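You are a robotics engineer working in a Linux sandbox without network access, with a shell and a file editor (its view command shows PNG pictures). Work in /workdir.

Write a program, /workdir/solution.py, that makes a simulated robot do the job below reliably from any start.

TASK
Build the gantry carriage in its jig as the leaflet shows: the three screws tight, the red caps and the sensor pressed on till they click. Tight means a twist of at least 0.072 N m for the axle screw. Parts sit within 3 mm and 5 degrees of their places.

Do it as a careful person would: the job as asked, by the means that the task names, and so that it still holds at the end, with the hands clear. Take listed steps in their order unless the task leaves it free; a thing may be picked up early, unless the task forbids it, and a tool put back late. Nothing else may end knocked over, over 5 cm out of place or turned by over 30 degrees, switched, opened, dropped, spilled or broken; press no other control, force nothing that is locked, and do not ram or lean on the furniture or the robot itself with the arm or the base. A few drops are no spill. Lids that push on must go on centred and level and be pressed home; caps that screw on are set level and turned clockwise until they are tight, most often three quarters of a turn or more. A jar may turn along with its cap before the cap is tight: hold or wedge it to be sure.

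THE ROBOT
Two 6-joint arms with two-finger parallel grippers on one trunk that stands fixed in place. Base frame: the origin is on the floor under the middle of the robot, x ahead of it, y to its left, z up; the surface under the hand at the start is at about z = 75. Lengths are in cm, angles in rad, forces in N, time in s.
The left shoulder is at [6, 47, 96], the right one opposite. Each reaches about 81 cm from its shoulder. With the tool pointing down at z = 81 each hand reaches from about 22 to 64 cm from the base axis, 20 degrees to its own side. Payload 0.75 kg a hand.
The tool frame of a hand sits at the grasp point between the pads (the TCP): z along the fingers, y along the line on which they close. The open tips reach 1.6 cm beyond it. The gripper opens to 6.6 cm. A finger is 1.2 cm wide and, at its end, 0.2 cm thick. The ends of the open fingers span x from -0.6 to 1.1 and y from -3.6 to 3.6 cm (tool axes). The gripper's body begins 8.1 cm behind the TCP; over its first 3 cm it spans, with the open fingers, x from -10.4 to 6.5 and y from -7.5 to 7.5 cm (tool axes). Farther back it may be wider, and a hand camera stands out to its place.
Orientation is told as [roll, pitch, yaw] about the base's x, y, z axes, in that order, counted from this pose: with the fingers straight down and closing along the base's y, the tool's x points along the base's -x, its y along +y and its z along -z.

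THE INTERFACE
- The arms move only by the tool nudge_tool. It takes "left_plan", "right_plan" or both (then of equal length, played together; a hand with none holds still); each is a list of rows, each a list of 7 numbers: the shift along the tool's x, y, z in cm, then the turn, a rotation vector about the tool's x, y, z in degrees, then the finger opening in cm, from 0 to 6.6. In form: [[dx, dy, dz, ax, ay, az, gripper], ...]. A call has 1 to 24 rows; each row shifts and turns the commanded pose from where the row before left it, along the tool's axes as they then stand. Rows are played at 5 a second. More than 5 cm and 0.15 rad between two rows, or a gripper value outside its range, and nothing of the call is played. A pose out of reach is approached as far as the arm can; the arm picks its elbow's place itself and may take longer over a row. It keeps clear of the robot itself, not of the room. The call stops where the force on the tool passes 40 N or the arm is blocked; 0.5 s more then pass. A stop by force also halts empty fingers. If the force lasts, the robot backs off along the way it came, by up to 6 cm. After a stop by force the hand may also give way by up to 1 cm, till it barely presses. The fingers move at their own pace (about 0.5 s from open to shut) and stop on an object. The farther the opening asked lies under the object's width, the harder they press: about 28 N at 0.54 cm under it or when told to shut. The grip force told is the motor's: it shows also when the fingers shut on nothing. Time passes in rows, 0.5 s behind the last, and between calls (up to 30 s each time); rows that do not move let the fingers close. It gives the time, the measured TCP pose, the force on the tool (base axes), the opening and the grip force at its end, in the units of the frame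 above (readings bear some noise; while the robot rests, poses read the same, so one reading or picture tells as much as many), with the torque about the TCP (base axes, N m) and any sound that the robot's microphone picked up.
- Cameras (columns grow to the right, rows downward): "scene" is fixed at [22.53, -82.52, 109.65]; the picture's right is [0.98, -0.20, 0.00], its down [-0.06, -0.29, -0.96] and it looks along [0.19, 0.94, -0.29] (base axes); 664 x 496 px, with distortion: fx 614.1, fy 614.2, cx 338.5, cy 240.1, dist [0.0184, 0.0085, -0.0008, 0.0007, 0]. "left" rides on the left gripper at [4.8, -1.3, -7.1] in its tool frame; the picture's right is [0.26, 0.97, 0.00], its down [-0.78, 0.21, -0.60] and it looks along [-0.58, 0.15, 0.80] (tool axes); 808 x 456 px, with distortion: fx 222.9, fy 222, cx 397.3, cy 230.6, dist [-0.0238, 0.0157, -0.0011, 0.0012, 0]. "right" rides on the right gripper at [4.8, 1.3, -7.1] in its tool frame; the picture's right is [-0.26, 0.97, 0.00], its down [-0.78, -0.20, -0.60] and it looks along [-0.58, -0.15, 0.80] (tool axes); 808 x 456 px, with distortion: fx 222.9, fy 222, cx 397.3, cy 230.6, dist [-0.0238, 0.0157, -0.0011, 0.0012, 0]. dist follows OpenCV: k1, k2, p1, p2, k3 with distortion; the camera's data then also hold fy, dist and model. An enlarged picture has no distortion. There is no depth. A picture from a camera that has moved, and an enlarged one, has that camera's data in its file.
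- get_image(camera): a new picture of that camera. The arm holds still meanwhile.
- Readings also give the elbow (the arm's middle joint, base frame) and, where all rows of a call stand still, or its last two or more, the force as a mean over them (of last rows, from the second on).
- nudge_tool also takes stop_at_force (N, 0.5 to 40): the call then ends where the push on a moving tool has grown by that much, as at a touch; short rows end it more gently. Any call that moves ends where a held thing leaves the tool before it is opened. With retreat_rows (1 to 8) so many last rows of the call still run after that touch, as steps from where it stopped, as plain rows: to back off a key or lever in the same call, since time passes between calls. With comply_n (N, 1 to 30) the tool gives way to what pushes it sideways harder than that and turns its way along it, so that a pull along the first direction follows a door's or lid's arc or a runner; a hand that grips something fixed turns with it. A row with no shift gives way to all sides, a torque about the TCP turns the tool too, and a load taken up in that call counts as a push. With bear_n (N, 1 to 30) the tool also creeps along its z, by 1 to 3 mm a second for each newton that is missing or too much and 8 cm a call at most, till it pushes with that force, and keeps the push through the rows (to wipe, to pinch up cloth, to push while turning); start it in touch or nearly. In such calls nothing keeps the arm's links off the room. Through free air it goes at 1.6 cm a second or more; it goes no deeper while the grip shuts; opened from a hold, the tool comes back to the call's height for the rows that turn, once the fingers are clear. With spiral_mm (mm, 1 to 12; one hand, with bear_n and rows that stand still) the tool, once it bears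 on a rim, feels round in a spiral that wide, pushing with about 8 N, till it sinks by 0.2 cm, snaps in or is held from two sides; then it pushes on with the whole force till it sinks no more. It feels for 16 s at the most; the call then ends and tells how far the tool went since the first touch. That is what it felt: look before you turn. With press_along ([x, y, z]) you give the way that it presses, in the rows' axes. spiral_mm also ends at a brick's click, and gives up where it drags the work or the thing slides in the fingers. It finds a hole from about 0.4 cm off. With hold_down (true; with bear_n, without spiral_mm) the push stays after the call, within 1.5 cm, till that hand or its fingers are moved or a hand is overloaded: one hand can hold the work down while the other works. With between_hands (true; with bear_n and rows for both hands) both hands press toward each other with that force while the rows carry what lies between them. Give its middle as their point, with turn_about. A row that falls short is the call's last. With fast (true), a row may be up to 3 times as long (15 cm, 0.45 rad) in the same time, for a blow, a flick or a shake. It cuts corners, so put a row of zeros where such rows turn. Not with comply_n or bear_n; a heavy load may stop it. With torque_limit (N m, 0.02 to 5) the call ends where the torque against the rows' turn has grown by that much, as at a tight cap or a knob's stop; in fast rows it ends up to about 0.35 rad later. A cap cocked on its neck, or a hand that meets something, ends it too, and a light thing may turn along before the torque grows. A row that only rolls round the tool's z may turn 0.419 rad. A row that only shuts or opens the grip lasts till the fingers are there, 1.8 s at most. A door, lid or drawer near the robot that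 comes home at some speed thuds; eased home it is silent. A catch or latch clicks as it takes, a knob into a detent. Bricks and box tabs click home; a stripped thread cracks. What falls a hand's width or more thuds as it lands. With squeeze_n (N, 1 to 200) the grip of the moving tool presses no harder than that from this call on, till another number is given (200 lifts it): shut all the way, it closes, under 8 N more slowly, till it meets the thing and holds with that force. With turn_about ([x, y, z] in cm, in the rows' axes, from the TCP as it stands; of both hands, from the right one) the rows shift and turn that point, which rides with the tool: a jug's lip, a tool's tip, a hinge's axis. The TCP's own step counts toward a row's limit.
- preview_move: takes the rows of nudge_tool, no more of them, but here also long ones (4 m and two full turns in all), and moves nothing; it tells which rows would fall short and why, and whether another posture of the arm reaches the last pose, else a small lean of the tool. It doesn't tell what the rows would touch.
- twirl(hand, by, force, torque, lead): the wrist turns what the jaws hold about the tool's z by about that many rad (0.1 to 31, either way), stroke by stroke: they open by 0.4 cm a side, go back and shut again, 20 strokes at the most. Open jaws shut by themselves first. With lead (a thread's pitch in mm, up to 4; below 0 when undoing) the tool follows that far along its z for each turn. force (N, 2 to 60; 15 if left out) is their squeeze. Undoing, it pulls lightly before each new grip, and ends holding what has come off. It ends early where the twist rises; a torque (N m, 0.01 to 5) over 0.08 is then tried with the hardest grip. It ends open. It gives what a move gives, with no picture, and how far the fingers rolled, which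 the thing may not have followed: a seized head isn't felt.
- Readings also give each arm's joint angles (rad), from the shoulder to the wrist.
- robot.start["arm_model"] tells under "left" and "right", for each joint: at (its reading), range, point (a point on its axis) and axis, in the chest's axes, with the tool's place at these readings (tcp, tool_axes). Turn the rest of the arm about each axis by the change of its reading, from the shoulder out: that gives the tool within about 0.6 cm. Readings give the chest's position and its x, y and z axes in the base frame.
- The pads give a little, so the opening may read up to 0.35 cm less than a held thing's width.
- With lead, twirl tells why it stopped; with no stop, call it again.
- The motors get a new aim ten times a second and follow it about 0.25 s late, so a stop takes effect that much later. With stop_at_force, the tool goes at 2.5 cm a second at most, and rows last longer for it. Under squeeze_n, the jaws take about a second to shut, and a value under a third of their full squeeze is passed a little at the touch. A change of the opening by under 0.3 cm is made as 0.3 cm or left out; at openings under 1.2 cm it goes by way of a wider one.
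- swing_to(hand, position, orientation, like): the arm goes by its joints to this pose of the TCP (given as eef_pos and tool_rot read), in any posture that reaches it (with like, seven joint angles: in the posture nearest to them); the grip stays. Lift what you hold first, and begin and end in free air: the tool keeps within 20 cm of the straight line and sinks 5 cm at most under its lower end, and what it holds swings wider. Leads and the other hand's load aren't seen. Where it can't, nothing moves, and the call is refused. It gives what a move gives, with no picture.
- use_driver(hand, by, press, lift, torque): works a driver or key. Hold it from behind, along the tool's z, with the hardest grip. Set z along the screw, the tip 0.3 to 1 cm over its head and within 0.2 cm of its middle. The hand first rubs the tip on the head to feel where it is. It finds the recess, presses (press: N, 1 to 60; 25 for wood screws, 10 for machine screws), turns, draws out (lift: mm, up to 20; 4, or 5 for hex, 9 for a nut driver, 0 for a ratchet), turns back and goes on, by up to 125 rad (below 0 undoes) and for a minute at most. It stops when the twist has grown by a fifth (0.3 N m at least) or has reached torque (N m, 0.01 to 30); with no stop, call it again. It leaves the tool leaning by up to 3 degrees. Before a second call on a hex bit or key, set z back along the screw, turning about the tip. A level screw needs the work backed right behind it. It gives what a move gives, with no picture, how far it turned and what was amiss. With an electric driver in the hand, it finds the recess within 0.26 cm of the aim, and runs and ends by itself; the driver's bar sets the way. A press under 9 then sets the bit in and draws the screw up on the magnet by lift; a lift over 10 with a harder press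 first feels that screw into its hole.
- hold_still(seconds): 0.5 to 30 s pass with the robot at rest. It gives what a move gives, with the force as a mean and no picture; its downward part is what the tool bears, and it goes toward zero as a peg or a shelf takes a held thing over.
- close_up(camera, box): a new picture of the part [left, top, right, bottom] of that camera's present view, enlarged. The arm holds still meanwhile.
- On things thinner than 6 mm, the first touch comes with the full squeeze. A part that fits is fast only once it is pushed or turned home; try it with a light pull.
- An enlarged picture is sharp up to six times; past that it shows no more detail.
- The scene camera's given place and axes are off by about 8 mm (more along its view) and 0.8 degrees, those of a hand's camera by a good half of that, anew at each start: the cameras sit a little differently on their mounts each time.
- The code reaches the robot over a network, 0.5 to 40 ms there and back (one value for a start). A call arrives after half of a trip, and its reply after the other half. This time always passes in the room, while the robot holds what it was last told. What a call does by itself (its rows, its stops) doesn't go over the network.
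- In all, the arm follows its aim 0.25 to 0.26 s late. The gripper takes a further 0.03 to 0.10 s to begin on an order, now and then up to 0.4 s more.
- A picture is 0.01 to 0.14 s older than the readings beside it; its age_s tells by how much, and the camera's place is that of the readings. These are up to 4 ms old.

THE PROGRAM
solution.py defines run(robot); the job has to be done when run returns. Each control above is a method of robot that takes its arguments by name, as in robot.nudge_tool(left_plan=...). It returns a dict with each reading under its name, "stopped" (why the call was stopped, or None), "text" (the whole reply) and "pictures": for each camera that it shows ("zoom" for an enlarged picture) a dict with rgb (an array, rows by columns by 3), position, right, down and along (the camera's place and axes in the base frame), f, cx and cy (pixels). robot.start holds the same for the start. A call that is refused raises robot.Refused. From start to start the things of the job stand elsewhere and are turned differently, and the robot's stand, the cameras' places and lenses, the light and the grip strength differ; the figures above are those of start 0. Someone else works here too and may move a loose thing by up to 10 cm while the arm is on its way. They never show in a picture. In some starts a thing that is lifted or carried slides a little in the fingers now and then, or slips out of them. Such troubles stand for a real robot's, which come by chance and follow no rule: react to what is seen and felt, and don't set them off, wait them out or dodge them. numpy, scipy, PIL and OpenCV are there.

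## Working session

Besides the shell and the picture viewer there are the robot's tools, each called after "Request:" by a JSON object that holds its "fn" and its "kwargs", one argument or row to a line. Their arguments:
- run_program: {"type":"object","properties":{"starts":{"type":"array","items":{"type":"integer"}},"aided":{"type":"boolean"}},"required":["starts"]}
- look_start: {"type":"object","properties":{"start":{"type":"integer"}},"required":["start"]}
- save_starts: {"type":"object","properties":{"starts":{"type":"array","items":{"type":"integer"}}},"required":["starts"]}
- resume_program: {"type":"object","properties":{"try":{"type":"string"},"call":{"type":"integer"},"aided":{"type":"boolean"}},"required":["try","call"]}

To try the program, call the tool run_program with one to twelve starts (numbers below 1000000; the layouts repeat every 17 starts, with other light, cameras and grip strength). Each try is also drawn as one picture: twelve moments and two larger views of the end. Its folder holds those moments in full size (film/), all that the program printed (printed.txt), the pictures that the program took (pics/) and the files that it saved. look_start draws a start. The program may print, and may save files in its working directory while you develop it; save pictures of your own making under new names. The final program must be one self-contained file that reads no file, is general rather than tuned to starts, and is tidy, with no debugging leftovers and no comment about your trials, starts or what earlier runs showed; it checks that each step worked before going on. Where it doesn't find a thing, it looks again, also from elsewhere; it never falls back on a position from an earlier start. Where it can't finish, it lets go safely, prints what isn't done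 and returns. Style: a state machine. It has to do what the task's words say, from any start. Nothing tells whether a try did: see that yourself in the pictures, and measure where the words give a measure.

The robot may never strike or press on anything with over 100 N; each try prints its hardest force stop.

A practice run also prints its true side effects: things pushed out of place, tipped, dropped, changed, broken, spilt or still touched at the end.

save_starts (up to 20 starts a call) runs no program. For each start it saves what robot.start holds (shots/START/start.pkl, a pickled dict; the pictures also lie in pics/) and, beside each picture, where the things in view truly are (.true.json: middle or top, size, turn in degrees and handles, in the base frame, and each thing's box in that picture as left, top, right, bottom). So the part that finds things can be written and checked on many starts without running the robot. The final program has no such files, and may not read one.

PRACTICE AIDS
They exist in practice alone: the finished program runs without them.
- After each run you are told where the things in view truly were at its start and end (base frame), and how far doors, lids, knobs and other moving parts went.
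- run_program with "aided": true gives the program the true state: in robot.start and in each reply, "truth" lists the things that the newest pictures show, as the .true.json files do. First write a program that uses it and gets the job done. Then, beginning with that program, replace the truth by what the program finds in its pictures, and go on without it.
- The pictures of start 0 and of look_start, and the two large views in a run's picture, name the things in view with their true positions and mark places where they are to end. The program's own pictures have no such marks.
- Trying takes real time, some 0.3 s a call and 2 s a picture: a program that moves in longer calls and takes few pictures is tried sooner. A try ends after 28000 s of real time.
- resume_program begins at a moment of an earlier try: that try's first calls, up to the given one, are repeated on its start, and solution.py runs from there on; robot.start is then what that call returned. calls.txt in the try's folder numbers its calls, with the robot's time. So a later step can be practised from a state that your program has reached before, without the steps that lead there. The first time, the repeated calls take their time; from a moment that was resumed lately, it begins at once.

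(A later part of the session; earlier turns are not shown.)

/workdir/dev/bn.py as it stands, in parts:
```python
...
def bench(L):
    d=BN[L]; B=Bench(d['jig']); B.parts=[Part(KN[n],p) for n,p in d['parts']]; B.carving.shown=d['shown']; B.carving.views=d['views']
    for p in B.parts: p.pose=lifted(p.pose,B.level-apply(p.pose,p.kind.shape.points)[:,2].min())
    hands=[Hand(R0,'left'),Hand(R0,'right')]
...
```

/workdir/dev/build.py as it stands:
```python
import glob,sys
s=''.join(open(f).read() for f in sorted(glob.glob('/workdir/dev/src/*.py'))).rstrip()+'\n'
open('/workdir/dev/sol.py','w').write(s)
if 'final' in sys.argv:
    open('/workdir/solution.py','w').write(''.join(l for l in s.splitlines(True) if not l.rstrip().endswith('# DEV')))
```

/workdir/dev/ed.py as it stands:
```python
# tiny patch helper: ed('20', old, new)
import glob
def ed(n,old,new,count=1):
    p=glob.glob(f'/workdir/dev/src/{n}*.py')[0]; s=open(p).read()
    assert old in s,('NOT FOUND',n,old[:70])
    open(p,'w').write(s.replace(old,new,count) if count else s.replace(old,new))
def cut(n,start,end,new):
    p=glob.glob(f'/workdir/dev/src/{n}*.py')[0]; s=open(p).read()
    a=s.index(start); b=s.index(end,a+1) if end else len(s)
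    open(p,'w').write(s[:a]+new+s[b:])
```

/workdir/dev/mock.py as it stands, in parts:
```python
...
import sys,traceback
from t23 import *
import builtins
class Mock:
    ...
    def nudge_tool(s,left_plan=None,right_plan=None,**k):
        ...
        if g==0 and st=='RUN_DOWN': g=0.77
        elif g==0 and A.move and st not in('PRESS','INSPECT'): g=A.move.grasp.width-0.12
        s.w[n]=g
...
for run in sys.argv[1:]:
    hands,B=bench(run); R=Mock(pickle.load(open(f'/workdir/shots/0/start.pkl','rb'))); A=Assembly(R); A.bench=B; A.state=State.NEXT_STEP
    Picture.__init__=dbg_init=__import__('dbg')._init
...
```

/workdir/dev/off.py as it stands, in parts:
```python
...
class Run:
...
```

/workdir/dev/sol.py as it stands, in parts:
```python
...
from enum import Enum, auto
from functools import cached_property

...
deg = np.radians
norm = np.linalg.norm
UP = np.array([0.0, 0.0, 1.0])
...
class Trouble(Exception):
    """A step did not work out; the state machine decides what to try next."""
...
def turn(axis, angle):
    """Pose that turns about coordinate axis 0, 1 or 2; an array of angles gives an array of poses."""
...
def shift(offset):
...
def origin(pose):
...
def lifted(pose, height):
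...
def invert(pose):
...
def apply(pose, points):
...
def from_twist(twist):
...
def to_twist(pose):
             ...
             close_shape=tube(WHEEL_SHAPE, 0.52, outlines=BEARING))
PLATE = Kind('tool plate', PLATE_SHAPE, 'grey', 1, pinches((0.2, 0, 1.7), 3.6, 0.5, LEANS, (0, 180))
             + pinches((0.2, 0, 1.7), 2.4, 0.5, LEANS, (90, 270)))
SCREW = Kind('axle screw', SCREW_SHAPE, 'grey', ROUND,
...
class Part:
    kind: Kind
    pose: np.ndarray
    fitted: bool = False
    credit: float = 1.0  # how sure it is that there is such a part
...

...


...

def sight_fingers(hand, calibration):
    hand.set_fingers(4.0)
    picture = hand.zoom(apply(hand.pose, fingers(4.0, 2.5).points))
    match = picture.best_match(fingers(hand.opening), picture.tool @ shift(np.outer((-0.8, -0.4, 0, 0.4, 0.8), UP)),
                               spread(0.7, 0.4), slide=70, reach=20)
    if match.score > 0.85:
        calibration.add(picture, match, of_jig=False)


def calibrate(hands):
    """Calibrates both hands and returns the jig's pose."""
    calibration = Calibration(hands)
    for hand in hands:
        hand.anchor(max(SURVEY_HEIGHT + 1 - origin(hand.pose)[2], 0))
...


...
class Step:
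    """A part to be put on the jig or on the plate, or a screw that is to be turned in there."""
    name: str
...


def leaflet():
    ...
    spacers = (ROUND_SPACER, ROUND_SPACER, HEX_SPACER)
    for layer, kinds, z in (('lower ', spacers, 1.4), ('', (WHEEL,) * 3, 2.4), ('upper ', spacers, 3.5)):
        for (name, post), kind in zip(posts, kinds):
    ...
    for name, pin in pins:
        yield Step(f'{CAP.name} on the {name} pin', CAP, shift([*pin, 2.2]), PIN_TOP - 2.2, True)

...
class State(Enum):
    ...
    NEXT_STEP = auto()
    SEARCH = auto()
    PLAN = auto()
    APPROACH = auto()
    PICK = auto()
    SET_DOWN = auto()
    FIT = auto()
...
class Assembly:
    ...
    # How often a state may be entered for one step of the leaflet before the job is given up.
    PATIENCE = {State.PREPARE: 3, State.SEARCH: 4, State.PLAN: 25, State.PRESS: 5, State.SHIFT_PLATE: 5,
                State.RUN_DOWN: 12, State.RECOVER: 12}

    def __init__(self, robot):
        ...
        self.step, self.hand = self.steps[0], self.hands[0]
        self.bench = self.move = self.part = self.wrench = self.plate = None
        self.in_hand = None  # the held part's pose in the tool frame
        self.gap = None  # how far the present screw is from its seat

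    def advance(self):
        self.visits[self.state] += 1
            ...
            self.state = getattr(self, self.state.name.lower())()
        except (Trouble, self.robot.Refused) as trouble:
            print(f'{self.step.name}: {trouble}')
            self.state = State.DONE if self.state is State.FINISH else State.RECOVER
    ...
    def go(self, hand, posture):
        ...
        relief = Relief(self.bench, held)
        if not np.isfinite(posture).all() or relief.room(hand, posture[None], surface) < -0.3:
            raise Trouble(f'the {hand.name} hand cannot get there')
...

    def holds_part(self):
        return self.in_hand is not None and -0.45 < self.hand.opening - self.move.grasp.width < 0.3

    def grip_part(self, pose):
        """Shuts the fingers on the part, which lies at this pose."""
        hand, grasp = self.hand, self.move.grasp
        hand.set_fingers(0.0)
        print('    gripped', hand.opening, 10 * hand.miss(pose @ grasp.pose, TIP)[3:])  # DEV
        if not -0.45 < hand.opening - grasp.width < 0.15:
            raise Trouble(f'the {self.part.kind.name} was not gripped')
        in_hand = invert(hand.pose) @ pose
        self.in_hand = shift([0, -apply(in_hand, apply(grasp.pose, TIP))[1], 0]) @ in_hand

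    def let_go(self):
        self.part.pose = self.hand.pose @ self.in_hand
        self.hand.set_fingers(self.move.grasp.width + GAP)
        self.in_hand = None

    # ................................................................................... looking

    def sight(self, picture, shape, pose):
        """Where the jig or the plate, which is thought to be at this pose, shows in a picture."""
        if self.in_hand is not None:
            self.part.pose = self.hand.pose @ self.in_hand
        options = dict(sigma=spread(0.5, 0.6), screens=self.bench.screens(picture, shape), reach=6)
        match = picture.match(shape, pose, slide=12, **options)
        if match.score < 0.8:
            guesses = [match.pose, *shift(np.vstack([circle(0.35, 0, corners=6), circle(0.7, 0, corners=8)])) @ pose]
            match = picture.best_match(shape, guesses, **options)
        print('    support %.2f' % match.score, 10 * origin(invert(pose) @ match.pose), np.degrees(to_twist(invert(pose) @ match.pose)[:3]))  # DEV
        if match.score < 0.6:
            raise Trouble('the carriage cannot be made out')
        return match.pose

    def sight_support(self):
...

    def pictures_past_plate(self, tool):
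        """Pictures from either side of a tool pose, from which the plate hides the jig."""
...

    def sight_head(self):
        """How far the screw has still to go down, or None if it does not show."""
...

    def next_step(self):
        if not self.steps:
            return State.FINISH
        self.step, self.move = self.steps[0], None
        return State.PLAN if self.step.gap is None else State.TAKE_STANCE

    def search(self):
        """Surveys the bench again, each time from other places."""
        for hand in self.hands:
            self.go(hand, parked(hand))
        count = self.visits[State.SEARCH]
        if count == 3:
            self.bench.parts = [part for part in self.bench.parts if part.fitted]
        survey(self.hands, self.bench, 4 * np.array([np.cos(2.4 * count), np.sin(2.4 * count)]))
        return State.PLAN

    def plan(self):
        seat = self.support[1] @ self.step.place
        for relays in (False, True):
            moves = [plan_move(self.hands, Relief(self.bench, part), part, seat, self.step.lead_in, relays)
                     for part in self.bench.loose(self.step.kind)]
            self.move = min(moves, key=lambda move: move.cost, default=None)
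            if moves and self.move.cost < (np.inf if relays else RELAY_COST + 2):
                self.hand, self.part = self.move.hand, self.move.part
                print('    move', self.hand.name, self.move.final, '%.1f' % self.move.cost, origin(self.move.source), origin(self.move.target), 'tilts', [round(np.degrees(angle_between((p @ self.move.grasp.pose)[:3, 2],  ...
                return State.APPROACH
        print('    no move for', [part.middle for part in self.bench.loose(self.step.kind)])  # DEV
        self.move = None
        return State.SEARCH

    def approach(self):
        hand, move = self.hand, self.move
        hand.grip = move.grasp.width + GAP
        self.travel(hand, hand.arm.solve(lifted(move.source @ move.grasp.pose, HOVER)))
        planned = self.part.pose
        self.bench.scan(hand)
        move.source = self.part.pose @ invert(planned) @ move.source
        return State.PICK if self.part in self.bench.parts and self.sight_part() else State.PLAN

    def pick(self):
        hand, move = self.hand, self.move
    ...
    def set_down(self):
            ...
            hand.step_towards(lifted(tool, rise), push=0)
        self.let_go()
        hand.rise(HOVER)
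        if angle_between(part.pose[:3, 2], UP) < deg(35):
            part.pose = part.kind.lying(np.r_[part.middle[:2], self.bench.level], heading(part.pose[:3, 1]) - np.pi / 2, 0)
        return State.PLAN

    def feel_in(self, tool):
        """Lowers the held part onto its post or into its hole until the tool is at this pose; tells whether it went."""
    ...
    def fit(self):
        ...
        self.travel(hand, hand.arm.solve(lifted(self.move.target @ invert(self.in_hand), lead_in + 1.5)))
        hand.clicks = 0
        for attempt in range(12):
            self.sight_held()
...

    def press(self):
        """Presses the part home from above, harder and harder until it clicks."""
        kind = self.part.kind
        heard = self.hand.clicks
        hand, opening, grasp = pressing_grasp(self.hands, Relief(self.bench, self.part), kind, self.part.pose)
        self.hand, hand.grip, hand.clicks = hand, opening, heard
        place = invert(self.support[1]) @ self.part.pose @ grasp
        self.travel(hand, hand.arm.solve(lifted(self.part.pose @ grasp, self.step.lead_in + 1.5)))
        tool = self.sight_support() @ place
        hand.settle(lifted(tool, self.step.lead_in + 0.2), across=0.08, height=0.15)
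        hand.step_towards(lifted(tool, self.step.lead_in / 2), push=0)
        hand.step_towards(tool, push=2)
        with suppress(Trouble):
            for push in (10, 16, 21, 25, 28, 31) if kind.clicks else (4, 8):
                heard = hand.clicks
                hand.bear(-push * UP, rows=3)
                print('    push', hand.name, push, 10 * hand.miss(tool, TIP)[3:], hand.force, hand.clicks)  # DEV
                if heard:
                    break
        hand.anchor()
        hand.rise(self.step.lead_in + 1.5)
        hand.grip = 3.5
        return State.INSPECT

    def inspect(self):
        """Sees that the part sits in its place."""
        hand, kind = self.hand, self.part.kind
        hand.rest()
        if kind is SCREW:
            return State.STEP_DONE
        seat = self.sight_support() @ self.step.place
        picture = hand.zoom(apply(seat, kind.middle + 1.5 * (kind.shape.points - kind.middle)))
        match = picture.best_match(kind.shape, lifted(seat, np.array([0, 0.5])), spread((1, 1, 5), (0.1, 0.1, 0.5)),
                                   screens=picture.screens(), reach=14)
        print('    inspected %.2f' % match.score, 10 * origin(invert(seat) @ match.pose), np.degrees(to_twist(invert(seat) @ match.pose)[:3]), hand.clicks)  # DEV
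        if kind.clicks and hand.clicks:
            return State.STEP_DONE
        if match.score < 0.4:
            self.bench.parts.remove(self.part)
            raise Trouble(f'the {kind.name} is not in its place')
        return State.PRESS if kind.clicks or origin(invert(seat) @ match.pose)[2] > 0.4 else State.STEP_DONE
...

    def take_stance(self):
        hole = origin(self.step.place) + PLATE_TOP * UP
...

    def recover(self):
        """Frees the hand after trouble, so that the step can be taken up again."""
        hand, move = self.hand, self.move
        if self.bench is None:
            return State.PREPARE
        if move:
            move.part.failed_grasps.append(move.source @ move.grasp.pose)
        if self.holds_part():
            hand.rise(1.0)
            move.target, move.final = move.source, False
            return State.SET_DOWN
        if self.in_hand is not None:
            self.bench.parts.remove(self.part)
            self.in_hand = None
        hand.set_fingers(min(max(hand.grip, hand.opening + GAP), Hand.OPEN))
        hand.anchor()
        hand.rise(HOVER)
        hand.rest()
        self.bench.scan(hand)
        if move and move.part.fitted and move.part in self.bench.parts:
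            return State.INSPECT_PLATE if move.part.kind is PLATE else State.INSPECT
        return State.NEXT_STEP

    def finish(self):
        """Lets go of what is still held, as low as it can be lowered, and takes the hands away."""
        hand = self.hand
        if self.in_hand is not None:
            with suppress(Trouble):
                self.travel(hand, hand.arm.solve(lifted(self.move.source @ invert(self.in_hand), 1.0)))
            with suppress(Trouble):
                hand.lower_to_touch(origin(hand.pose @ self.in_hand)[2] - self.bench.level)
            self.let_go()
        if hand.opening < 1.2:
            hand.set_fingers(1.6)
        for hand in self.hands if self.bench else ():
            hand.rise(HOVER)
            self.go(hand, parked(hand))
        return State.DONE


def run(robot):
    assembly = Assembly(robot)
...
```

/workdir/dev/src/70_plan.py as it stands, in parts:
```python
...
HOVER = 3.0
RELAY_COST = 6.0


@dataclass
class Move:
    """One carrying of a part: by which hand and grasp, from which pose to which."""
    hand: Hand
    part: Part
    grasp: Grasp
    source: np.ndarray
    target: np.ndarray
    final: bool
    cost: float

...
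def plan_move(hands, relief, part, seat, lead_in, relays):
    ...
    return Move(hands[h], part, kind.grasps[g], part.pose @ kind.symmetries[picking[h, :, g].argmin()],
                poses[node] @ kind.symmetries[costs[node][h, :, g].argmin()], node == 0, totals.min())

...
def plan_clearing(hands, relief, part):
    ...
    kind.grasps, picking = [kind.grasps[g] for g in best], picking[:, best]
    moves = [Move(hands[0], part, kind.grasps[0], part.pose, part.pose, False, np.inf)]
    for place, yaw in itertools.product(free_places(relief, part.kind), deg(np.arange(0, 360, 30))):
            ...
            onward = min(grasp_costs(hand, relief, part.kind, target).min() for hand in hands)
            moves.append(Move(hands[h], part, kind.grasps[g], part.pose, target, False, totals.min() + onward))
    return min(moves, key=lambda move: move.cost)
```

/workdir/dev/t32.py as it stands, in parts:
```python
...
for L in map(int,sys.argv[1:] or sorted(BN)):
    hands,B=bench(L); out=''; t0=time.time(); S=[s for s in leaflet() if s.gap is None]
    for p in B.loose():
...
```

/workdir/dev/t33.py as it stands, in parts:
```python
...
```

View /workdir/v/a.png

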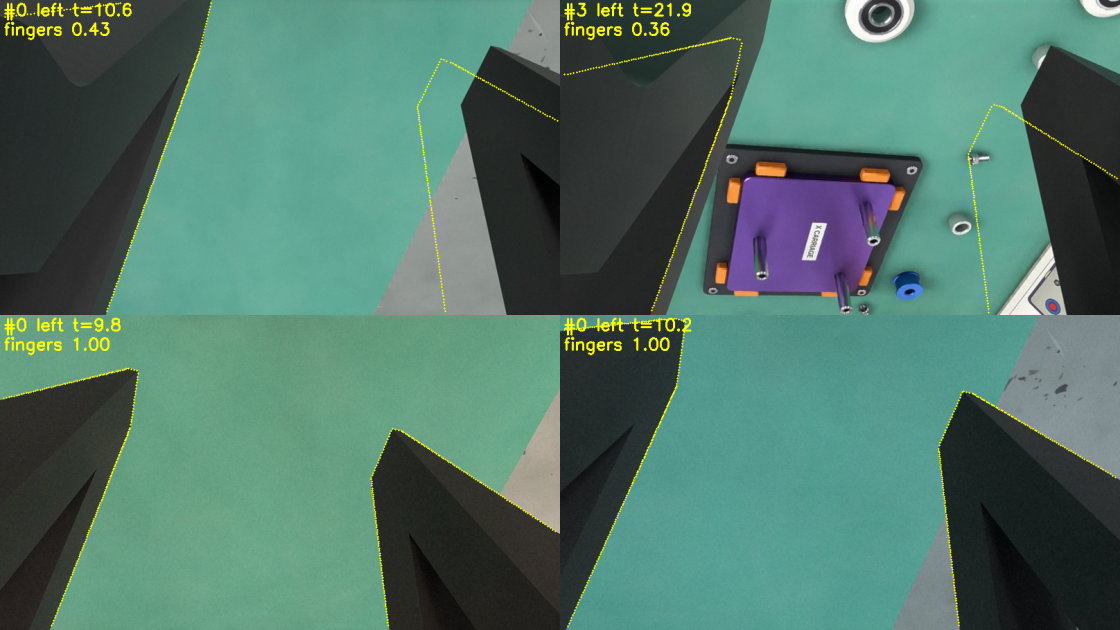

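```bash
cd /workdir/dev; cat > t42.py <<'E'
from off import *
import sol; sol.print=lambda *a:None
for run in sorted(glob.glob('/workdir/runs/050_*')+glob.glob('/workdir/runs/049_*')):
    R=Run(run.split('/')[-1]); out=''
    for n,h in R.H.items():
        p=Picture(h,R.start['pictures'][n]); t0=time.time()
        m=p.best_match(fingers(h.opening),p.tool@shift(np.outer(np.linspace(-1.2,1.2,7),UP)),spread(0.7,0.5),slide=35,reach=6)
        cal=([q for q in R.L if q['hand']==n] or [dict(cal=np.zeros(18))])[-1]['cal']
        true=p.tool@h.nominal_mount@invert(h.mount(cal)); pts=fingers(4,0.01).points
        out+=' | %.2f %s %s'%(m.score,(10*origin(invert(p.tool)@m.pose)).round(),abs(p.pixels(apply(m.pose,pts))-p.pixels(apply(true,pts))).max().round(1))
    print(run[-3:],out)
E
python3 t42.py
```

```text
105  | 0.76 [-8.  3.  6.] 0.3 | 0.88 [ 8.  0. -4.] 0.5
t11  | 0.92 [  8.  -1. -10.] 0.6 | 0.85 [ 3. -2. -0.] 1.0
110  | 0.80 [-2. -1.  5.] 0.3 | 0.82 [-1. -1.  1.] 1.0
111  | 0.82 [-2. -0. -1.] 0.5 | 0.83 [-3.  0.  3.] 0.8
112  | 0.70 [-4.  1.  9.] 0.1 | 0.85 [-5.  0. -2.] 0.6
115  | 0.84 [3. 0. 0.] 0.3 | 0.87 [-1.  1. -4.] 0.8
116  | 0.92 [ 4.  2. -9.] 0.3 | 0.90 [ 1. -0. -4.] 0.7
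117  | 0.78 [-2.  1.  4.] 0.2 | 0.79 [ 0. -2.  7.] 0.8
119  | 0.00 [  0.   0. -12.] 11.4 | 0.00 [  0.   0. -12.] 17.8
120  | 0.00 [ -0.   0. -12.] 17.9 | 0.00 [  0.   0. -12.] 12.0
121  | 0.00 [  0.   0. -12.] 12.5 | 0.00 [  0.   0. -12.] 17.1
122  | 0.00 [  0.   0. -12.] 13.3 | 0.00 [  0.   0. -12.] 11.9
123  | 0.00 [  0.  -0. -12.] 18.6 | 0.00 [  0.  -0. -12.] 11.2
124  | 0.00 [ -0.   0. -12.] 11.2 | 0.00 [  0.   0. -12.] 15.1
125  | 0.00 [ -0.   0. -12.] 11.6 | 0.00 [ -0.   0. -12.] 24.6
126  | 0.00 [  0.   0. -12.] 18.1 | 0.00 [  0.   0. -12.] 20.2
131  | 0.00 [  0.   0. -12.] 14.3 | 0.00 [  0.   0. -12.] 18.1
132  | 0.86 [10.  7. -4.] 29.0 | 0.94 [ 2.  1. -9.] 7.1
134  | 0.00 [  0.   0. -12.] 21.5 | 0.00 [ -0.   0. -12.] 9.4
135  | 0.00 [  0.  -0. -12.] 16.4 | 0.00 [ -0.   0. -12.] 15.3
```

```bash
cd /workdir/dev; cat > p10.py <<'E'
from ed import *
cut('80','def sight_fingers','def calibrate','''def sight_fingers(hand, calibration):
    """Finds the hand's own fingers, first in the whole picture and then in an enlarged one."""
    hand.set_fingers(4.0)
    shape, picture = fingers(hand.opening), hand.look()
    rough = picture.best_match(shape, picture.tool @ shift(np.outer(np.linspace(-1.2, 1.2, 7), UP)), spread(0.7, 0.5),
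                               slide=35, reach=6)
    picture = hand.zoom(apply(rough.pose, fingers(4.0, 2.5).points))
    match = picture.best_match(shape, rough.pose @ shift(np.outer((-0.3, 0, 0.3), UP)), spread(0.7, 0.4), slide=30, reach=20)
    if match.score > 0.85:
        calibration.add(picture, match, of_jig=False)


''')
ed('25',"pinches((0.2, 0, 1.7), 3.6, 0.5, LEANS, (0, 180))","pinches((0.2, 0, 1.65), 3.6, 0.6, LEANS, (0, 180))")
ed('25',"pinches((0.2, 0, 1.7), 2.4, 0.5, LEANS, (90, 270))","pinches((0.2, 0, 1.65), 2.4, 0.6, LEANS, (90, 270))")
ed('85','''    kind: Kind
    place: np.ndarray
''','''    kind: Kind = None
    place: np.ndarray = None
''')
ed('85',"    for layer, kinds, z in","    yield Step('laying the parts ready')\n    for layer, kinds, z in")
ed('85',"shift([*pin, 2.2]), PIN_TOP - 2.2, True)","shift([*pin, 2.3]), PIN_TOP - 2.3, True)")
ed('85','''    """A part to be put on the jig or on the plate, or a screw that is to be turned in there."""''','''    """A part to be put on the jig or on the plate, or a screw that is to be turned in there; or neither."""''')

ed('90','''    SEARCH = auto()
''','''    SEARCH = auto()
    CLEAR = auto()
''')
ed('90','''    APPROACH = auto()
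    PICK = auto()
''','''    SIGHT_POSTS = auto()
    APPROACH = auto()
    DRAG = auto()
    PICK = auto()
''')
ed('90','''    PATIENCE = {State.PREPARE: 3, State.SEARCH: 4, State.PLAN: 25, State.PRESS: 5, State.SHIFT_PLATE: 5,
                State.RUN_DOWN: 12, State.RECOVER: 12}''','''    PATIENCE = {State.PREPARE: 3, State.SEARCH: 4, State.PLAN: 40, State.PRESS: 4, State.SHIFT_PLATE: 6,
                State.RUN_DOWN: 12, State.RECOVER: 20}''')
ed('90',"self.bench = self.move = self.part = self.wrench = self.plate = None","self.bench = self.move = self.part = self.wrench = None\n        self.posts = self.plate = None  # the poses of the jig and the plate as the working hand last saw them")
ed('90','''        except (Trouble, self.robot.Refused) as trouble:
''','''        except (Trouble, self.robot.Refused, ValueError, cv2.error) as trouble:
            isinstance(trouble, (ValueError, cv2.error)) and print(__import__('traceback').format_exc()[-700:])  # DEV
''')
ed('90','surface) < -0.3:','surface) < -0.6:')
cut('90','    def holds_part','    # .....','''    def holds_part(self):
        return self.in_hand is not None and self.move.grasp.holds(self.hand.opening)

    def grip_part(self, pose):
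        """Shuts the fingers on the part, which lies at this pose."""
        hand, grasp = self.hand, self.move.grasp
        hand.set_fingers(0.0)
        print('    gripped', hand.opening, 10 * hand.miss(pose @ grasp.pose, TIP)[3:])  # DEV
        if not grasp.holds(hand.opening):
            raise Trouble(f'the {self.part.kind.name} was not gripped')
        in_hand = invert(hand.pose) @ pose
        self.in_hand = shift([0, -apply(in_hand, apply(grasp.pose, TIP))[1], 0]) @ in_hand

    def let_go(self):
        self.part.pose = self.hand.pose @ self.in_hand
        self.hand.set_fingers(self.move.grasp.width + GAP)
        self.in_hand = None

    def graze(self):
        """Lowers the fingertips onto the mat beside a low part. Where they touch tells how far off the part is."""
        hand, move = self.hand, self.move
        sight = self.part.middle - origin(hand.pose @ hand.mount())
        tool = move.source @ move.grasp.pose
        tool = lifted(tool, apply(move.source, self.part.kind.shape.points)[:, 2].min()
                      - apply(tool, fingers(hand.grip, 0.3).points)[:, 2].min())
        hand.settle(lifted(tool, 0.5), across=0.12, height=0.2, tries=3)
        felt = hand.sink(tool, TIP, 0.6)
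        print('    felt %.2f' % felt, 10 * hand.miss(tool, TIP)[3:])  # DEV
        slide = shift(sight * np.clip(felt, -0.6, 0.4) / sight[2])
        move.source, tool = slide @ move.source, slide @ tool
        hand.settle(lifted(tool, 0.2), across=0.1, height=0.15, tries=4, push=0)
        hand.step_towards(lifted(tool, -0.05), push=1)

''')
cut('90','    def pictures_past_plate','    def sight_head','''    def look_over_posts(self):
        """A picture from just above where the plate is laid."""
        self.travel(self.hand, self.hand.arm.solve(lifted(self.move.target @ self.move.grasp.pose, HOVER)))
        return self.hand.look()

    def sight_part(self):
        """Looks closely at the part to be moved; tells whether it lies as the move assumes."""
        bench, move, part, kind = self.bench, self.move, self.part, self.part.kind
        picture = self.hand.zoom(part.middle + lathe([(kind.radius + 0.8, z) for z in (-0.8, 0.8)]))
        match = bench.locate(picture, kind, [move.source], 1.0, part)
        print('    located %.2f' % match.score, 10 * (origin(match.pose) - origin(move.source)))  # DEV
        if len(kind.tips) > 1 and match.score < 0.9:
            place = np.r_[apply(match.pose, kind.middle)[:2], bench.level]
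            other = bench.locate(picture, kind, kind.guesses(place, 0), 0.5, part)
            if (other.score > max(match.score + 0.04, kind.least_score)
                    and angle_between(other.pose[:3, 2], match.pose[:3, 2]) > deg(20)):
                print('    lies otherwise %.2f %.2f' % (other.score, match.score))  # DEV
                part.pose = kind.settled(other.pose, bench.level)
                return False
        if match.score < kind.least_score - 0.07:
            bench.parts.remove(part)
            bench.scan(self.hand)
            return False
        turned = norm(to_twist(match.pose @ invert(move.source))[:3])
        move.source, part.pose = match.pose, kind.settled(match.pose, bench.level)
        return turned < deg(12)

    def sight_held(self, fresh=False):
        """Measures how the part sits between the fingers. An earlier measure stands unless the part has slid."""
        hand, kind = self.hand, self.part.kind
        if not self.holds_part():
            raise Trouble(f'the {kind.name} has slipped out of the fingers')
        picture = hand.zoom(apply(hand.pose @ self.in_hand, kind.middle + 1.6 * (kind.shape.points - kind.middle)))
        pivot, scale = picture.tool @ shift(apply(self.in_hand @ self.move.grasp.pose, TIP)), picture.focal[0] / 10
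        options = dict(screens=picture.screens(0.08), pivot=pivot, reach=int(0.07 * scale) + 3)
        crosswise = np.cross(self.in_hand[:3, 2], [0, 1, 0])
        sways, slips, sigma = (0,), np.zeros((1, 3)), spread((1, 6, 1), (0.2, 0.04, 0.08))
        if kind is SCREW:
            sways, slips, sigma = (0, -10, 10), np.outer((0, -0.1, 0.1), (1, 0, 0)), spread(6, (0.2, 0.04, 0.08))
        elif kind is PLATE:
            slips, sigma = np.outer((0, -0.5, 0.5, 1.0), UP), spread((1, 6, 1), (0.4, 0.04, 0.4))
        guesses = [pivot @ from_twist(np.r_[deg(sway * crosswise + [0, pitch, 0]), slip]) @ invert(pivot)
                   @ picture.tool @ self.in_hand for pitch in (0, -10, 10) for sway in sways for slip in slips]
        match = max(picture.best_match(kind.close_shape, guesses, sigma, **options),
                    picture.best_match(kind.close_shape, guesses[::len(sways)], sigma, slide=int(0.35 * scale), **options),
                    key=lambda match: match.score)
        print('    held %.2f' % match.score, 10 * (origin(invert(picture.tool) @ match.pose) - origin(self.in_hand)), np.degrees(to_twist(invert(picture.tool) @ match.pose @ invert(self.in_hand))[:3]))  # DEV
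        if not fresh and kind is not PLATE:
            unmoved = picture.match(kind.close_shape, guesses[0], spread(0.1, 0.005), **options)
            print('    unmoved %.2f' % unmoved.score)  # DEV
            if unmoved.score > max(match.score - 0.12, 0.45):
                return
        if match.score < (0.7 if kind is PLATE else 0.5):
            raise Trouble(f'the {kind.name} does not sit between the fingers')
        self.in_hand = invert(picture.tool) @ match.pose

''')
cut('90','    def next_step','    def feel_in','''    def next_step(self):
        if not self.steps:
            return State.FINISH
        self.step, self.move = self.steps[0], None
        return State.CLEAR if self.step.kind is None else State.PLAN if self.step.gap is None else State.TAKE_STANCE

    def search(self):
        """Surveys the bench again, each time from other places."""
        for hand in self.hands:
            self.go(hand, parked(hand))
        self.searches += 1
        if self.visits[State.SEARCH] == 3:
            self.bench.parts = [part for part in self.bench.parts if part.fitted]
        survey(self.hands, self.bench, 4 * np.array([np.cos(2.4 * self.searches), np.sin(2.4 * self.searches)]))
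        print('parts', [len(self.bench.loose(kind)) for kind in KINDS])  # DEV
        return State.NEXT_STEP

    def begin(self, move):
        self.move, self.hand, self.part = move, move.hand, move.part
        self.hand.grip = max(move.grasp.width + GAP, 0.0)
        print('    move', self.hand.name, move.part.kind.name, move.purpose.name, 'rough' * move.grasp.rough, '%.1f' % move.cost, origin(move.source), origin(move.target), 'tilts', [round(np.degrees(angle_between((p @ move.grasp.pose)[:3, 2], -UP))) for p in (move.source, move.target)])  # DEV
        return State.SIGHT_POSTS if move.purpose is Purpose.FIT and move.part.kind is PLATE else State.APPROACH

    def clear(self):
        """Sees that all parts are there, and takes those from their places that would be hard to pick in their turn."""
        placings = [step for step in self.steps if step.kind and step.gap is None]
        wanted = Counter(step.kind for step in placings)
        if self.visits[State.SEARCH] < 2 and any(len(self.bench.loose(kind)) < wanted[kind] for kind in KINDS):
            return State.SEARCH
        built = [(step.kind.shape, lifted(self.bench.jig, POST_TOP * step.on_plate) @ step.place) for step in placings]
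        for kind in KINDS if self.visits[State.CLEAR] < 16 else ():
            last = max(k for k, step in enumerate(placings) if step.kind is kind)
            for part in self.bench.loose(kind)[:wanted[kind]]:
                if picking_costs(self.hands, Relief(self.bench, part, built[:last]), part, kind).min() > AWKWARD:
                    move = plan_freeing(self.hands, Relief(self.bench, part), part)
                    if np.isfinite(move.cost):
                        return self.begin(move)
        return State.STEP_DONE

    def plan(self):
        """Chooses among the surest parts: one that can be fitted at once, else by way of other places."""
        seat = self.support[1] @ self.step.place
        wanted = sum(step.kind is self.step.kind and step.gap is None for step in self.steps)
        choices = [(self.hands, Relief(self.bench, part), part) for part in self.bench.loose(self.step.kind)[:wanted]]
        for planner, limit in ((partial(plan_move, seat=seat, lead_in=self.step.lead_in, relays=False), RELAY_COST + 2),
                               (partial(plan_move, seat=seat, lead_in=self.step.lead_in, relays=True), np.inf),
                               (plan_freeing, np.inf)):
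            moves = [move for choice in choices if (move := planner(*choice)).cost < limit]
            if moves:
                return self.begin(min(moves, key=lambda move: move.cost))
        print('    no move for', [part.middle for part in self.bench.loose(self.step.kind)])  # DEV
        return State.SEARCH

    def sight_posts(self):
        """Sees where the jig is from the posture in which the plate will be laid, for the plate will hide it."""
        self.posts = self.sight(self.look_over_posts(), JIG, self.bench.jig)
        return State.APPROACH

    def approach(self):
        hand, move = self.hand, self.move
        self.travel(hand, hand.arm.solve(lifted(move.source @ move.grasp.pose, HOVER)))
        planned = self.part.middle
        self.bench.scan(hand)
        move.source = shift(self.part.middle - planned) @ move.source
        if self.part not in self.bench.parts or not self.sight_part():
            return State.NEXT_STEP
        hand.settle(lifted(move.source @ move.grasp.pose, 1.3), across=0.2, height=0.3)
        if self.part.kind is SCREW:
            hand.rest()
            if not self.sight_part():
                return State.NEXT_STEP
        return State.DRAG if move.purpose is Purpose.DRAG else State.PICK

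    def drag(self):
        raise Trouble('no drag yet')

    def pick(self):
        hand, move = self.hand, self.move
        if self.part.kind is SCREW or move.grasp.rough:
            self.graze()
        else:
            hand.step_towards(lifted(move.source @ move.grasp.pose, 0.5))
            hand.settle(move.source @ move.grasp.pose, across=0.1, height=0.1, tries=4, push=0)
        self.grip_part(move.source)
        hand.rise(HOVER)
        hand.rest()
        if not move.grasp.rough:
            self.sight_held(fresh=True)
        elif not self.holds_part():
            raise Trouble(f'the {self.part.kind.name} has slipped out of the fingers')
        return State.SET_DOWN if move.purpose is Purpose.RELAY else State.LAY_PLATE if self.part.kind is PLATE else State.FIT

    def put_down(self, tool):
        """Lowers the held part onto the bench, where the tool has about this pose, and lets go."""
        self.hand.sink(tool, TIP, 0.8)
        self.hand.rest()
        self.let_go()
        self.part.pose = self.part.kind.settled(self.part.pose, self.bench.level)
        self.hand.rise(HOVER)

    def set_down(self):
        hand, tool = self.hand, self.move.target @ self.move.grasp.pose
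        self.travel(hand, hand.arm.solve(lifted(tool, HOVER)))
        hand.step_towards(lifted(tool, 1.5 if self.part.kind is PLATE else 0.9), push=0)
        self.put_down(tool)
        return State.NEXT_STEP

''')
ed('90',"        hand.clicks = 0\n","        hand.heard_click = False\n")
ed('90','''                self.let_go()
                self.part.pose, self.part.fitted = self.move.target, True
                hand.rise(lead_in + 1.5)
                return State.PRESS if kind.clicks else State.INSPECT
''','''                if kind.clicks:
                    hand.push_home((7, 11, 15))
                self.let_go()
                self.part.pose, self.part.fitted = self.move.target, True
                hand.rise(lead_in + 1.5)
                return State.PRESS if kind.clicks and not hand.heard_click else State.INSPECT
''')
cut('90','    def press(','    def take_stance','''    def press(self):
        """Presses the part home from above, harder and harder until it clicks."""
        kind = self.part.kind
        hand, opening, grasp = pressing_grasp(self.hands, Relief(self.bench, self.part), kind, self.part.pose)
        self.hand, hand.grip, hand.heard_click = hand, opening, False
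        place = invert(self.support[1]) @ self.part.pose @ grasp
        self.travel(hand, hand.arm.solve(lifted(self.part.pose @ grasp, self.step.lead_in + 1.5)))
        tool = self.sight_support() @ place
        hand.settle(lifted(tool, self.step.lead_in + 0.2), across=0.08, height=0.15)
        hand.step_towards(lifted(tool, self.step.lead_in / 2), push=0)
        hand.step_towards(tool, push=2)
        hand.push_home((10, 15, 20, 24, 28) if kind.clicks else (4, 8))
        hand.rise(self.step.lead_in + 1.5)
        hand.grip = 3.5
        return State.INSPECT

    def inspect(self):
        """Sees that the part sits in its place."""
        hand, kind = self.hand, self.part.kind
        hand.rest()
        if kind is SCREW:
            return State.STEP_DONE
        seat = self.sight_support() @ self.step.place
        picture = hand.zoom(apply(seat, kind.middle + 1.5 * (kind.shape.points - kind.middle)))
        match = picture.best_match(kind.shape, lifted(seat, np.array([0, 0.5])), spread((1, 1, 5), (0.1, 0.1, 0.5)),
                                   screens=picture.screens(), reach=14)
        print('    inspected %.2f' % match.score, 10 * origin(invert(seat) @ match.pose), np.degrees(to_twist(invert(seat) @ match.pose)[:3]), hand.heard_click)  # DEV
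        if kind.clicks and hand.heard_click:
            return State.STEP_DONE
        if match.score < 0.4:
            self.bench.parts.remove(self.part)
            raise Trouble(f'the {kind.name} is not in its place')
        flush = origin(invert(seat) @ match.pose)[2] < (0.2 if kind.clicks else 0.4)
        return State.STEP_DONE if flush and self.visits[State.PRESS] >= 2 * kind.clicks else State.PRESS

    def lay_plate(self):
        hand, seat = self.hand, self.posts @ self.step.place
        self.travel(hand, hand.arm.solve(lifted(seat @ invert(self.in_hand), 1.5)))
        self.sight_held()
        tool, point = seat @ invert(self.in_hand), origin(self.in_hand)
        hand.settle(lifted(tool, 0.3), point, across=0.05, height=0.15, tries=6)
        hand.step_towards(lifted(tool, -0.05), point, push=1)
        hand.settle(tool, point, across=0.04, height=0.2, tries=4, push=1)
        print('    laid', 10 * hand.miss(tool, point)[3:], np.degrees(hand.miss(tool, point)[:3]))  # DEV
        if abs(hand.miss(tool, point)[5]) > 0.4:
            raise Trouble('the plate does not come to lie on the posts')
        self.let_go()
        self.part.pose, self.part.fitted = self.move.target, True
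        hand.rise(HOVER)
        return State.INSPECT_PLATE

    def inspect_plate(self):
        """Sees that the holes of the plate lie over the posts."""
        seat, holes = self.posts @ self.step.place, np.c_[POSTS, np.zeros(3)]
        self.plate = self.sight(self.look_over_posts(), PLATE_SHAPE, seat)
        offset = from_twist(to_twist(invert(seat) @ self.plate) * [0, 0, 1, 1, 1, 0])
        self.part.pose = self.bench.jig @ self.step.place @ offset
        worst = norm(apply(offset, holes) - holes, axis=1).max()
        print('    worst hole %.2f' % worst)  # DEV
        return State.SHIFT_PLATE if worst > 0.09 + 0.025 * self.visits[State.SHIFT_PLATE] else State.STEP_DONE

    def shift_plate(self):
        """Takes the plate up once more, to lay it better."""
        hand, tool = self.hand, self.plate @ self.move.grasp.pose
        hand.settle(lifted(tool, 1.3), across=0.15, height=0.3, tries=3)
        hand.settle(tool, across=0.08, height=0.15, push=0)
        self.grip_part(self.plate)
        self.part.fitted = False
        hand.rise(1.0)
        return State.LAY_PLATE

''')
cut('90','    def recover','def run(robot)','''    def recover(self):
        """Frees the hand after trouble, so that the step can be taken up again."""
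        hand, move, bench = self.hand, self.move, self.bench
        if bench is None:
            return State.PREPARE
        if move:
            move.part.failed_grasps.append(move.source @ move.grasp.pose)
            move.part.credit *= 0.8
        if self.holds_part() and self.visits[State.RECOVER] < self.PATIENCE[State.RECOVER]:
            hand.rise(1.0)
            move.target = move.source
            return State.SET_DOWN
        if move and move.part in bench.loose() and (self.in_hand is not None or len(move.part.failed_grasps) > 4):
            bench.parts.remove(move.part)
        self.in_hand = None
        hand.set_fingers(min(max(hand.grip, hand.opening + GAP), Hand.OPEN))
        hand.anchor()
        hand.rise(HOVER)
        hand.rest()
        bench.scan(hand)
        if move and move.part.fitted and move.part in bench.parts:
            return State.INSPECT_PLATE if move.part.kind is PLATE else State.INSPECT
        return State.NEXT_STEP

    def finish(self):
        """Sets down what is still held and takes the hands away."""
        hand = self.hand
        if self.in_hand is not None:
            tool = self.move.source @ self.move.grasp.pose
            with suppress(Trouble):
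                self.travel(hand, hand.arm.solve(lifted(tool, 1.5)))
            self.put_down(lifted(hand.pose, hand.miss(tool, TIP)[5]))
        if hand.opening < 1.2:
            hand.set_fingers(1.6)
        for hand in self.hands if self.bench else ():
            with suppress(Trouble):
                hand.rise(HOVER)
                self.go(hand, parked(hand))
        return State.DONE


''')
ed('90'," and self.visits[State.RECOVER] < self.PATIENCE[State.RECOVER]","")
ed('90',"        self.gap = None  # how far the present screw is from its seat\n","        self.gap = None  # how far the present screw is from its seat\n        self.searches = 0\n")
ed('10',"import cached_property","import cached_property, partial")
ed('70','''RELAY_COST = 6.0

''','''RELAY_COST = 6.0
AWKWARD = 9.0  # the cost from which on a part is hard to pick


class Purpose(Enum):
    FIT = auto()
    RELAY = auto()
    DRAG = auto()

''')
ed('70',"    final: bool\n","    purpose: Purpose\n")
ed('70',"node == 0, totals.min())","Purpose.RELAY if node else Purpose.FIT, totals.min())")
ed('70',"part.pose, part.pose, False, np.inf)","part.pose, part.pose, Purpose.RELAY, np.inf)")
ed('70',"part.pose, target, False, totals","part.pose, target, Purpose.RELAY, totals")
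open('src/70_plan.py','a').write('''def plan_freeing(hands, relief, part):
    return plan_clearing(hands, relief, part)


''')
E
python3 p10.py && python3 build.py && sed -i "s/elif g==0 and A.move and st not in('PRESS','INSPECT')/elif g==0 and A.move and st not in('PRESS','INSPECT','DRAG')/" mock.py && sed -i "s/for s in leaflet() if s.gap is None/for s in leaflet() if s.kind and s.gap is None/" bn.py t32.py && time python3 mock.py 049_start115 2>&1 | cut -c1-170 | tail -50
```

```text
    move left round spacer FIT  2.7 [37.64 29.18 75.  ] [48.16 -0.5  76.45] tilts [25, 25]
    unmoved 0.90
    move right round spacer FIT  1.8 [31.44  0.71 75.03] [48.16 -8.9  76.45] tilts [20, 20]
    unmoved 0.90
    move left hexagon spacer FIT  2.4 [46.73 23.63 74.9 ] [40.96 -4.7  76.45] tilts [20, 20]
    unmoved 0.90
    move left guide wheel FIT  1.8 [39.51 34.79 75.13] [48.16 -0.5  77.45] tilts [25, 25]
    unmoved 0.90
    move left guide wheel FIT  4.4 [45.2  14.75 75.14] [48.16 -8.9  77.45] tilts [40, 40]
    unmoved 0.90
    move left guide wheel FIT  2.2 [58.81 18.37 75.24] [40.96 -4.7  77.45] tilts [25, 25]
    unmoved 0.90
    move left round spacer FIT  3.3 [57.17 12.93 75.25] [48.16 -0.5  78.55] tilts [25, 25]
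    unmoved 0.90
    move right round spacer FIT  4.1 [56.85 -2.75 75.  ] [48.16 -8.9  78.55] tilts [30, 30]
    unmoved 0.90
    move left hexagon spacer FIT  3.3 [66.38 27.22 74.96] [40.96 -4.7  78.55] tilts [25, 25]
    unmoved 0.90
    move left tool plate FIT  2.9 [31.76 14.66 75.3 ] [44.56 -4.7  79.55] tilts [30, 30]
    move right axle screw FIT  4.9 [ 28.8  -15.47  75.27] [48.16 -0.5  79.55] tilts [48, 30]
    unmoved 0.90
    move right axle screw RELAY  10.0 [ 52.2  -16.17  75.27] [25.32  0.39 75.27] tilts [3, 3]
    move right axle screw FIT  3.0 [25.32  0.38 75.27] [48.16 -8.9  79.55] tilts [38, 40]
    unmoved 0.90
    move left axle screw RELAY  14.7 [56.66  3.94 75.27] [25.32  0.39 75.27] tilts [19, 13]
    move right axle screw FIT  2.9 [25.32  0.4  75.27] [40.96 -4.7  79.55] tilts [38, 40]
    unmoved 0.90
    move right belt idler FIT  3.8 [ 54.98 -10.79  74.59] [42.56 -0.9  80.35] tilts [10, 10]
    unmoved 0.90
    no move for [array([ 45.16, -37.64,  75.15])]
parts [0, 0, 0, 0, 0, 1, 2, 1]
    no move for [array([ 45.16, -37.64,  75.15])]
parts [0, 0, 0, 0, 0, 1, 2, 1]
    no move for [array([ 45.16, -37.64,  75.15])]
parts [0, 0, 0, 0, 0, 0, 0, 0]
    no move for []
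parts [0, 0, 0, 0, 0, 0, 0, 0]
    no move for []
049_start115 left 4 calls 896 24s {'NEXT_STEP': 28, 'CLEAR': 1, 'STEP_DONE': 21, 'PLAN': 21, 'APPROACH': 16, 'PICK': 16, 'FIT': 13, 'INSPECT': 13, 'SIGHT_POSTS': 1, 'LAY_
real	0m26.909s
user	0m27.383s
sys	0m1.126s
```

```bash
cd /workdir/dev; sed -i 's/^from t23 import \*/from bn import */; s/hands,B=bench(run);/hands,B=bench(int(run));/' mock.py; sed -i 's/for p in B.parts: p.pose=lifted(p.pose,B.level-apply(p.pose,p.kind.shape.points)\[:,2\].min())/for p in B.parts: p.pose=p.kind.settled(p.pose,B.level)/' bn.py; cat t34.py | head -20; python3 t34.py 3 16 6 10; python3 t33.py 3:61,-7 16:62,-3.5 6:62,0 | cut -c1-150
```

```text
from bn import *
import json,glob
ims=[]
for L in map(int,sys.argv[1:]):
    hands,B=bench(L); r=Relief(B); K=3
    H=sum((d==0).astype(np.float32) for d in r.distances[1:]).astype(int); H=r.heights[np.clip(H,0,len(r.heights)-1)]
    im=cv2.cvtColor((255-np.clip(np.sqrt(H)*50,0,255)).astype(np.uint8),cv2.COLOR_GRAY2BGR); im=cv2.resize(im,None,fx=K,fy=K,interpolation=0)
    px=lambda p:(int((p[1]-r.CORNER[1])*4*K),int((p[0]-r.CORNER[0])*4*K))
    for f in glob.glob(f'/workdir/shots/{L}/**/*.true.json',recursive=True):
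        d=json.load(open(f)); d=d['things'] if isinstance(d,dict) else d
        for t in d: cv2.circle(im,px(t['centre']),4,(0,0,255) if 'screw' in t['name'] else (255,0,0),-1)
    for p in B.loose(SCREW): cv2.circle(im,px(p.middle),12,(0,160,0),2)
    im=np.ascontiguousarray(im[px((22,0))[1]:px((72,0))[1],px((0,-46))[0]:px((0,22))[0]][::-1,::-1]); cv2.putText(im,'L%d'%L,(5,25),0,1,(0,0,0),2); ims.append(im)
cv2.imwrite('../v/a.png',cv2.resize(np.vstack([np.hstack(ims[i:i+2]) for i in range(0,len(ims),2)]),None,fx=.8,fy=.8,interpolation=cv2.INTER_AREA))
L 3 [44.41  5.78 75.  ]
guide wheel [61.22 -7.27 75.  ] 0 reachable
guide wheel [61.22 -7.27 75.  ] 1890 reachable
   -0.17 right 15778 w4.0 roll 0 yaw 3 2.6 33 [-2.38 -5.43 -4.65] [ 60.25 -12.77  82.16]
   -0.17 right 15930 w4.0 roll -6 yaw -1 0.5 51 [-2.38 -3.06 -4.65] [ 58.11 -10.22  82.13]
   -0.17 right 15931 w4.0 roll -6 yaw -1 0.6 51 [-2.38 -3.06 -4.65] [58.09 -9.9  82.13]
   -0.17 right 15932 w4.0 roll -6 yaw -1 0.7 51 [-2.38 -3.06 -4.65] [58.07 -9.58 82.13]
   -0.17 right 15933 w4.0 roll -6 yaw -1 0.6 51 [-2.38 -3.06 -4.65] [ 58.43 -10.2   82.13]
   -0.17 right 15934 w4.0 roll -6 yaw -1 0.7 51 [-2.38 -3.06 -4.65] [58.41 -9.88 82.13]
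L 16 [44.74  5.87 75.  ]
axis [0.98 0.01 0.21]
axle screw [62.42 -3.54 75.22] 0 reachable
axle screw [62.42 -3.54 75.22] 301 reachable
   -0.17 right 19937 w1.2 roll -0 yaw 16 1.9 51 [ -0.05  -7.5  -10.  ] [ 56.65 -12.96  83.14]
   -0.17 right 19964 w1.2 roll -0 yaw 16 1.8 54 [ -0.05  -7.5  -10.  ] [ 56.29 -13.06  82.69]
   -0.17 right 19967 w1.2 roll -0 yaw 16 2.1 54 [ -0.05  -7.5  -10.  ] [ 56.59 -12.97  82.69]
   -0.17 right 21817 w1.6 roll -11 yaw 32 2.4 40 [ 2.37 -4.25 -7.05] [ 60.5  -10.82  81.92]
   -0.17 right 21818 w1.6 roll -11 yaw 32 2.3 40 [ 2.37 -4.25 -7.05] [ 60.27 -10.6   81.92]
   -0.17 right 21845 w1.6 roll -11 yaw 33 1.7 43 [ 2.37 -4.25 -7.05] [ 60.14 -10.85  81.57]
L 6 [44.66 -4.27 75.03]
axis [-0.95 -0.24  0.21]
axle screw [62.65 -0.17 75.25] 11 reachable
   3.12 left 1936 w1.8 roll 11 yaw -51 2.7 49 [ 2.5 -7.5 -8.1] [50.24  3.28 79.14]
   3.07 left 13076 w1.8 roll -11 yaw -49 2.7 46 [-2.6  7.5 -8.1] [49.82  3.44 78.97]
   2.83 left 1935 w1.8 roll 11 yaw -51 2.6 49 [ 2.5 -7.5 -8.1] [49.96  3.13 79.14]
   0.18 left 4970 w1.4 roll -11 yaw -24 2.6 55 [ 7.2  -0.78 -8.26] [50.02  2.47 76.23]
   -0.18 left 14037 w1.8 roll 11 yaw -55 2.7 52 [-10.4  -2.2 -11.3] [51.67 13.5  75.14]
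   -0.18 left 14038 w1.8 roll 11 yaw -55 2.7 52 [-10.4  -2.2 -11.3] [51.44 13.27 75.14]
axle screw [62.65 -0.17 75.25] 67 reachable
   3.62 right 8958 w1.4 roll 11 yaw 53 2.5 52 [ 6.64  2.9  -8.26] [52.03 -6.73 77.68]
   3.47 right 8959 w1.4 roll 11 yaw 53 2.5 52 [ 6.64  2.9  -8.26] [51.81 -6.5  77.68]
   3.43 right 9912 w1.6 roll -11 yaw 49 2.6 49 [ 2.5  7.5 -8.1] [50.58 -3.6  79.12]
   3.42 right 7905 w1.2 roll 11 yaw 41 2.7 46 [ 7.2   0.78 -8.26] [51.65 -6.01 78.  ]
   3.32 right 8928 w1.4 roll 11 yaw 54 2.4 49 [ 6.64  2.9  -8.26] [51.94 -6.98 78.26]
   3.28 right 9882 w1.6 roll -11 yaw 48 2.5 46 [ 2.5  7.5 -8.1] [50.48 -3.6  79.54]
```

View /workdir/v/a.png

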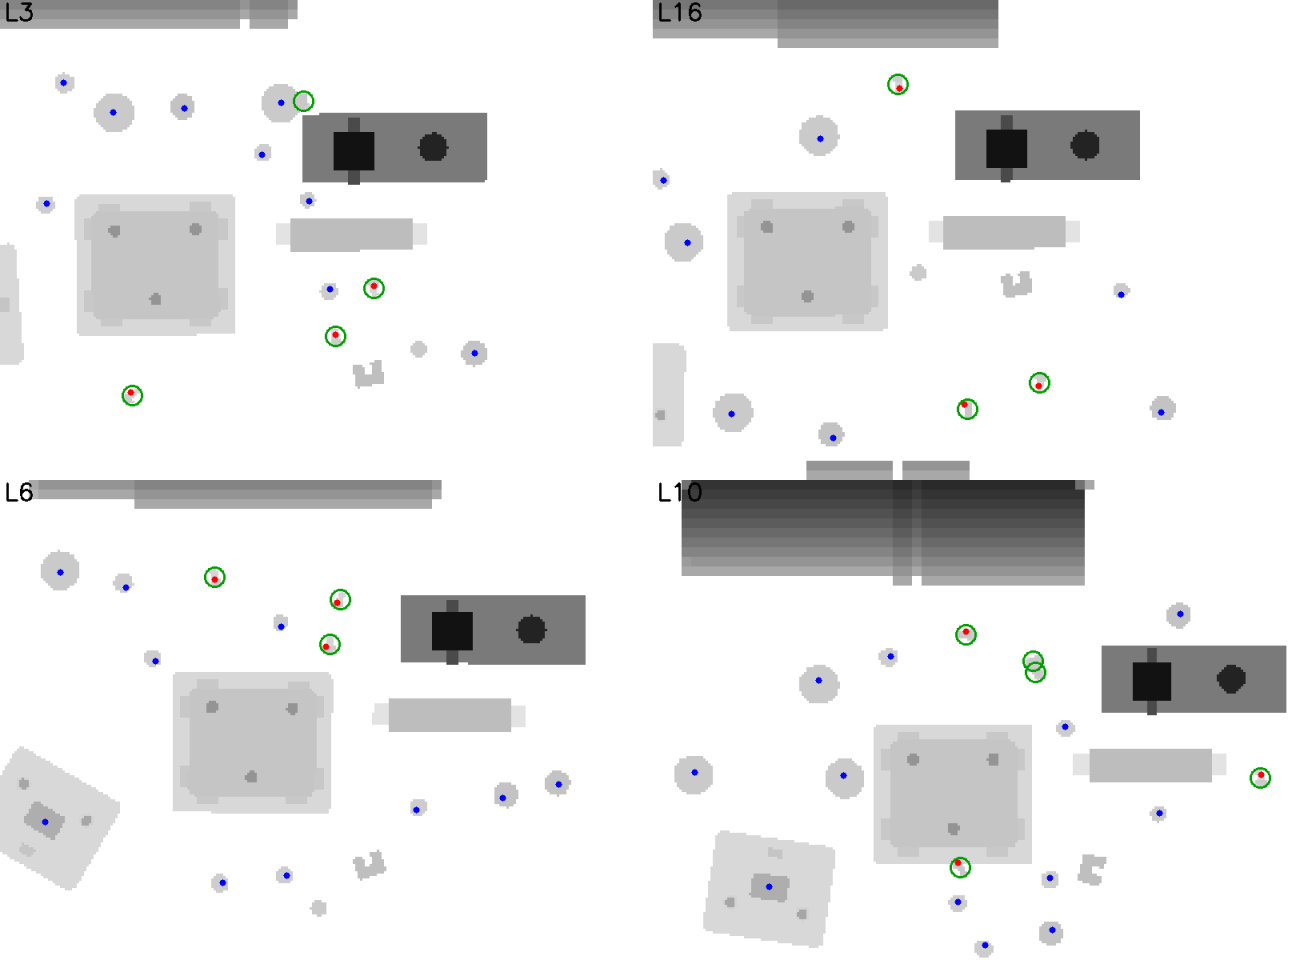

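```bash
cd /workdir/dev; python3 -c "
import pickle
s=pickle.load(open('/workdir/shots/0/start.pkl','rb'))
m=s['arm_model']['right']
print(m if not isinstance(m,dict) else m.keys())
for j in (m['joints'] if isinstance(m,dict) and 'joints' in m else []): print(j)
"; grep -l "out of reach" ../runs/*/log.txt | head -20; grep -h "out of reach" ../runs/*/log.txt | cut -c1-220 | head
```

```text
dict_keys(['at', 'range', 'point', 'axis', 'slides', 'tcp', 'tool_axes'])
```

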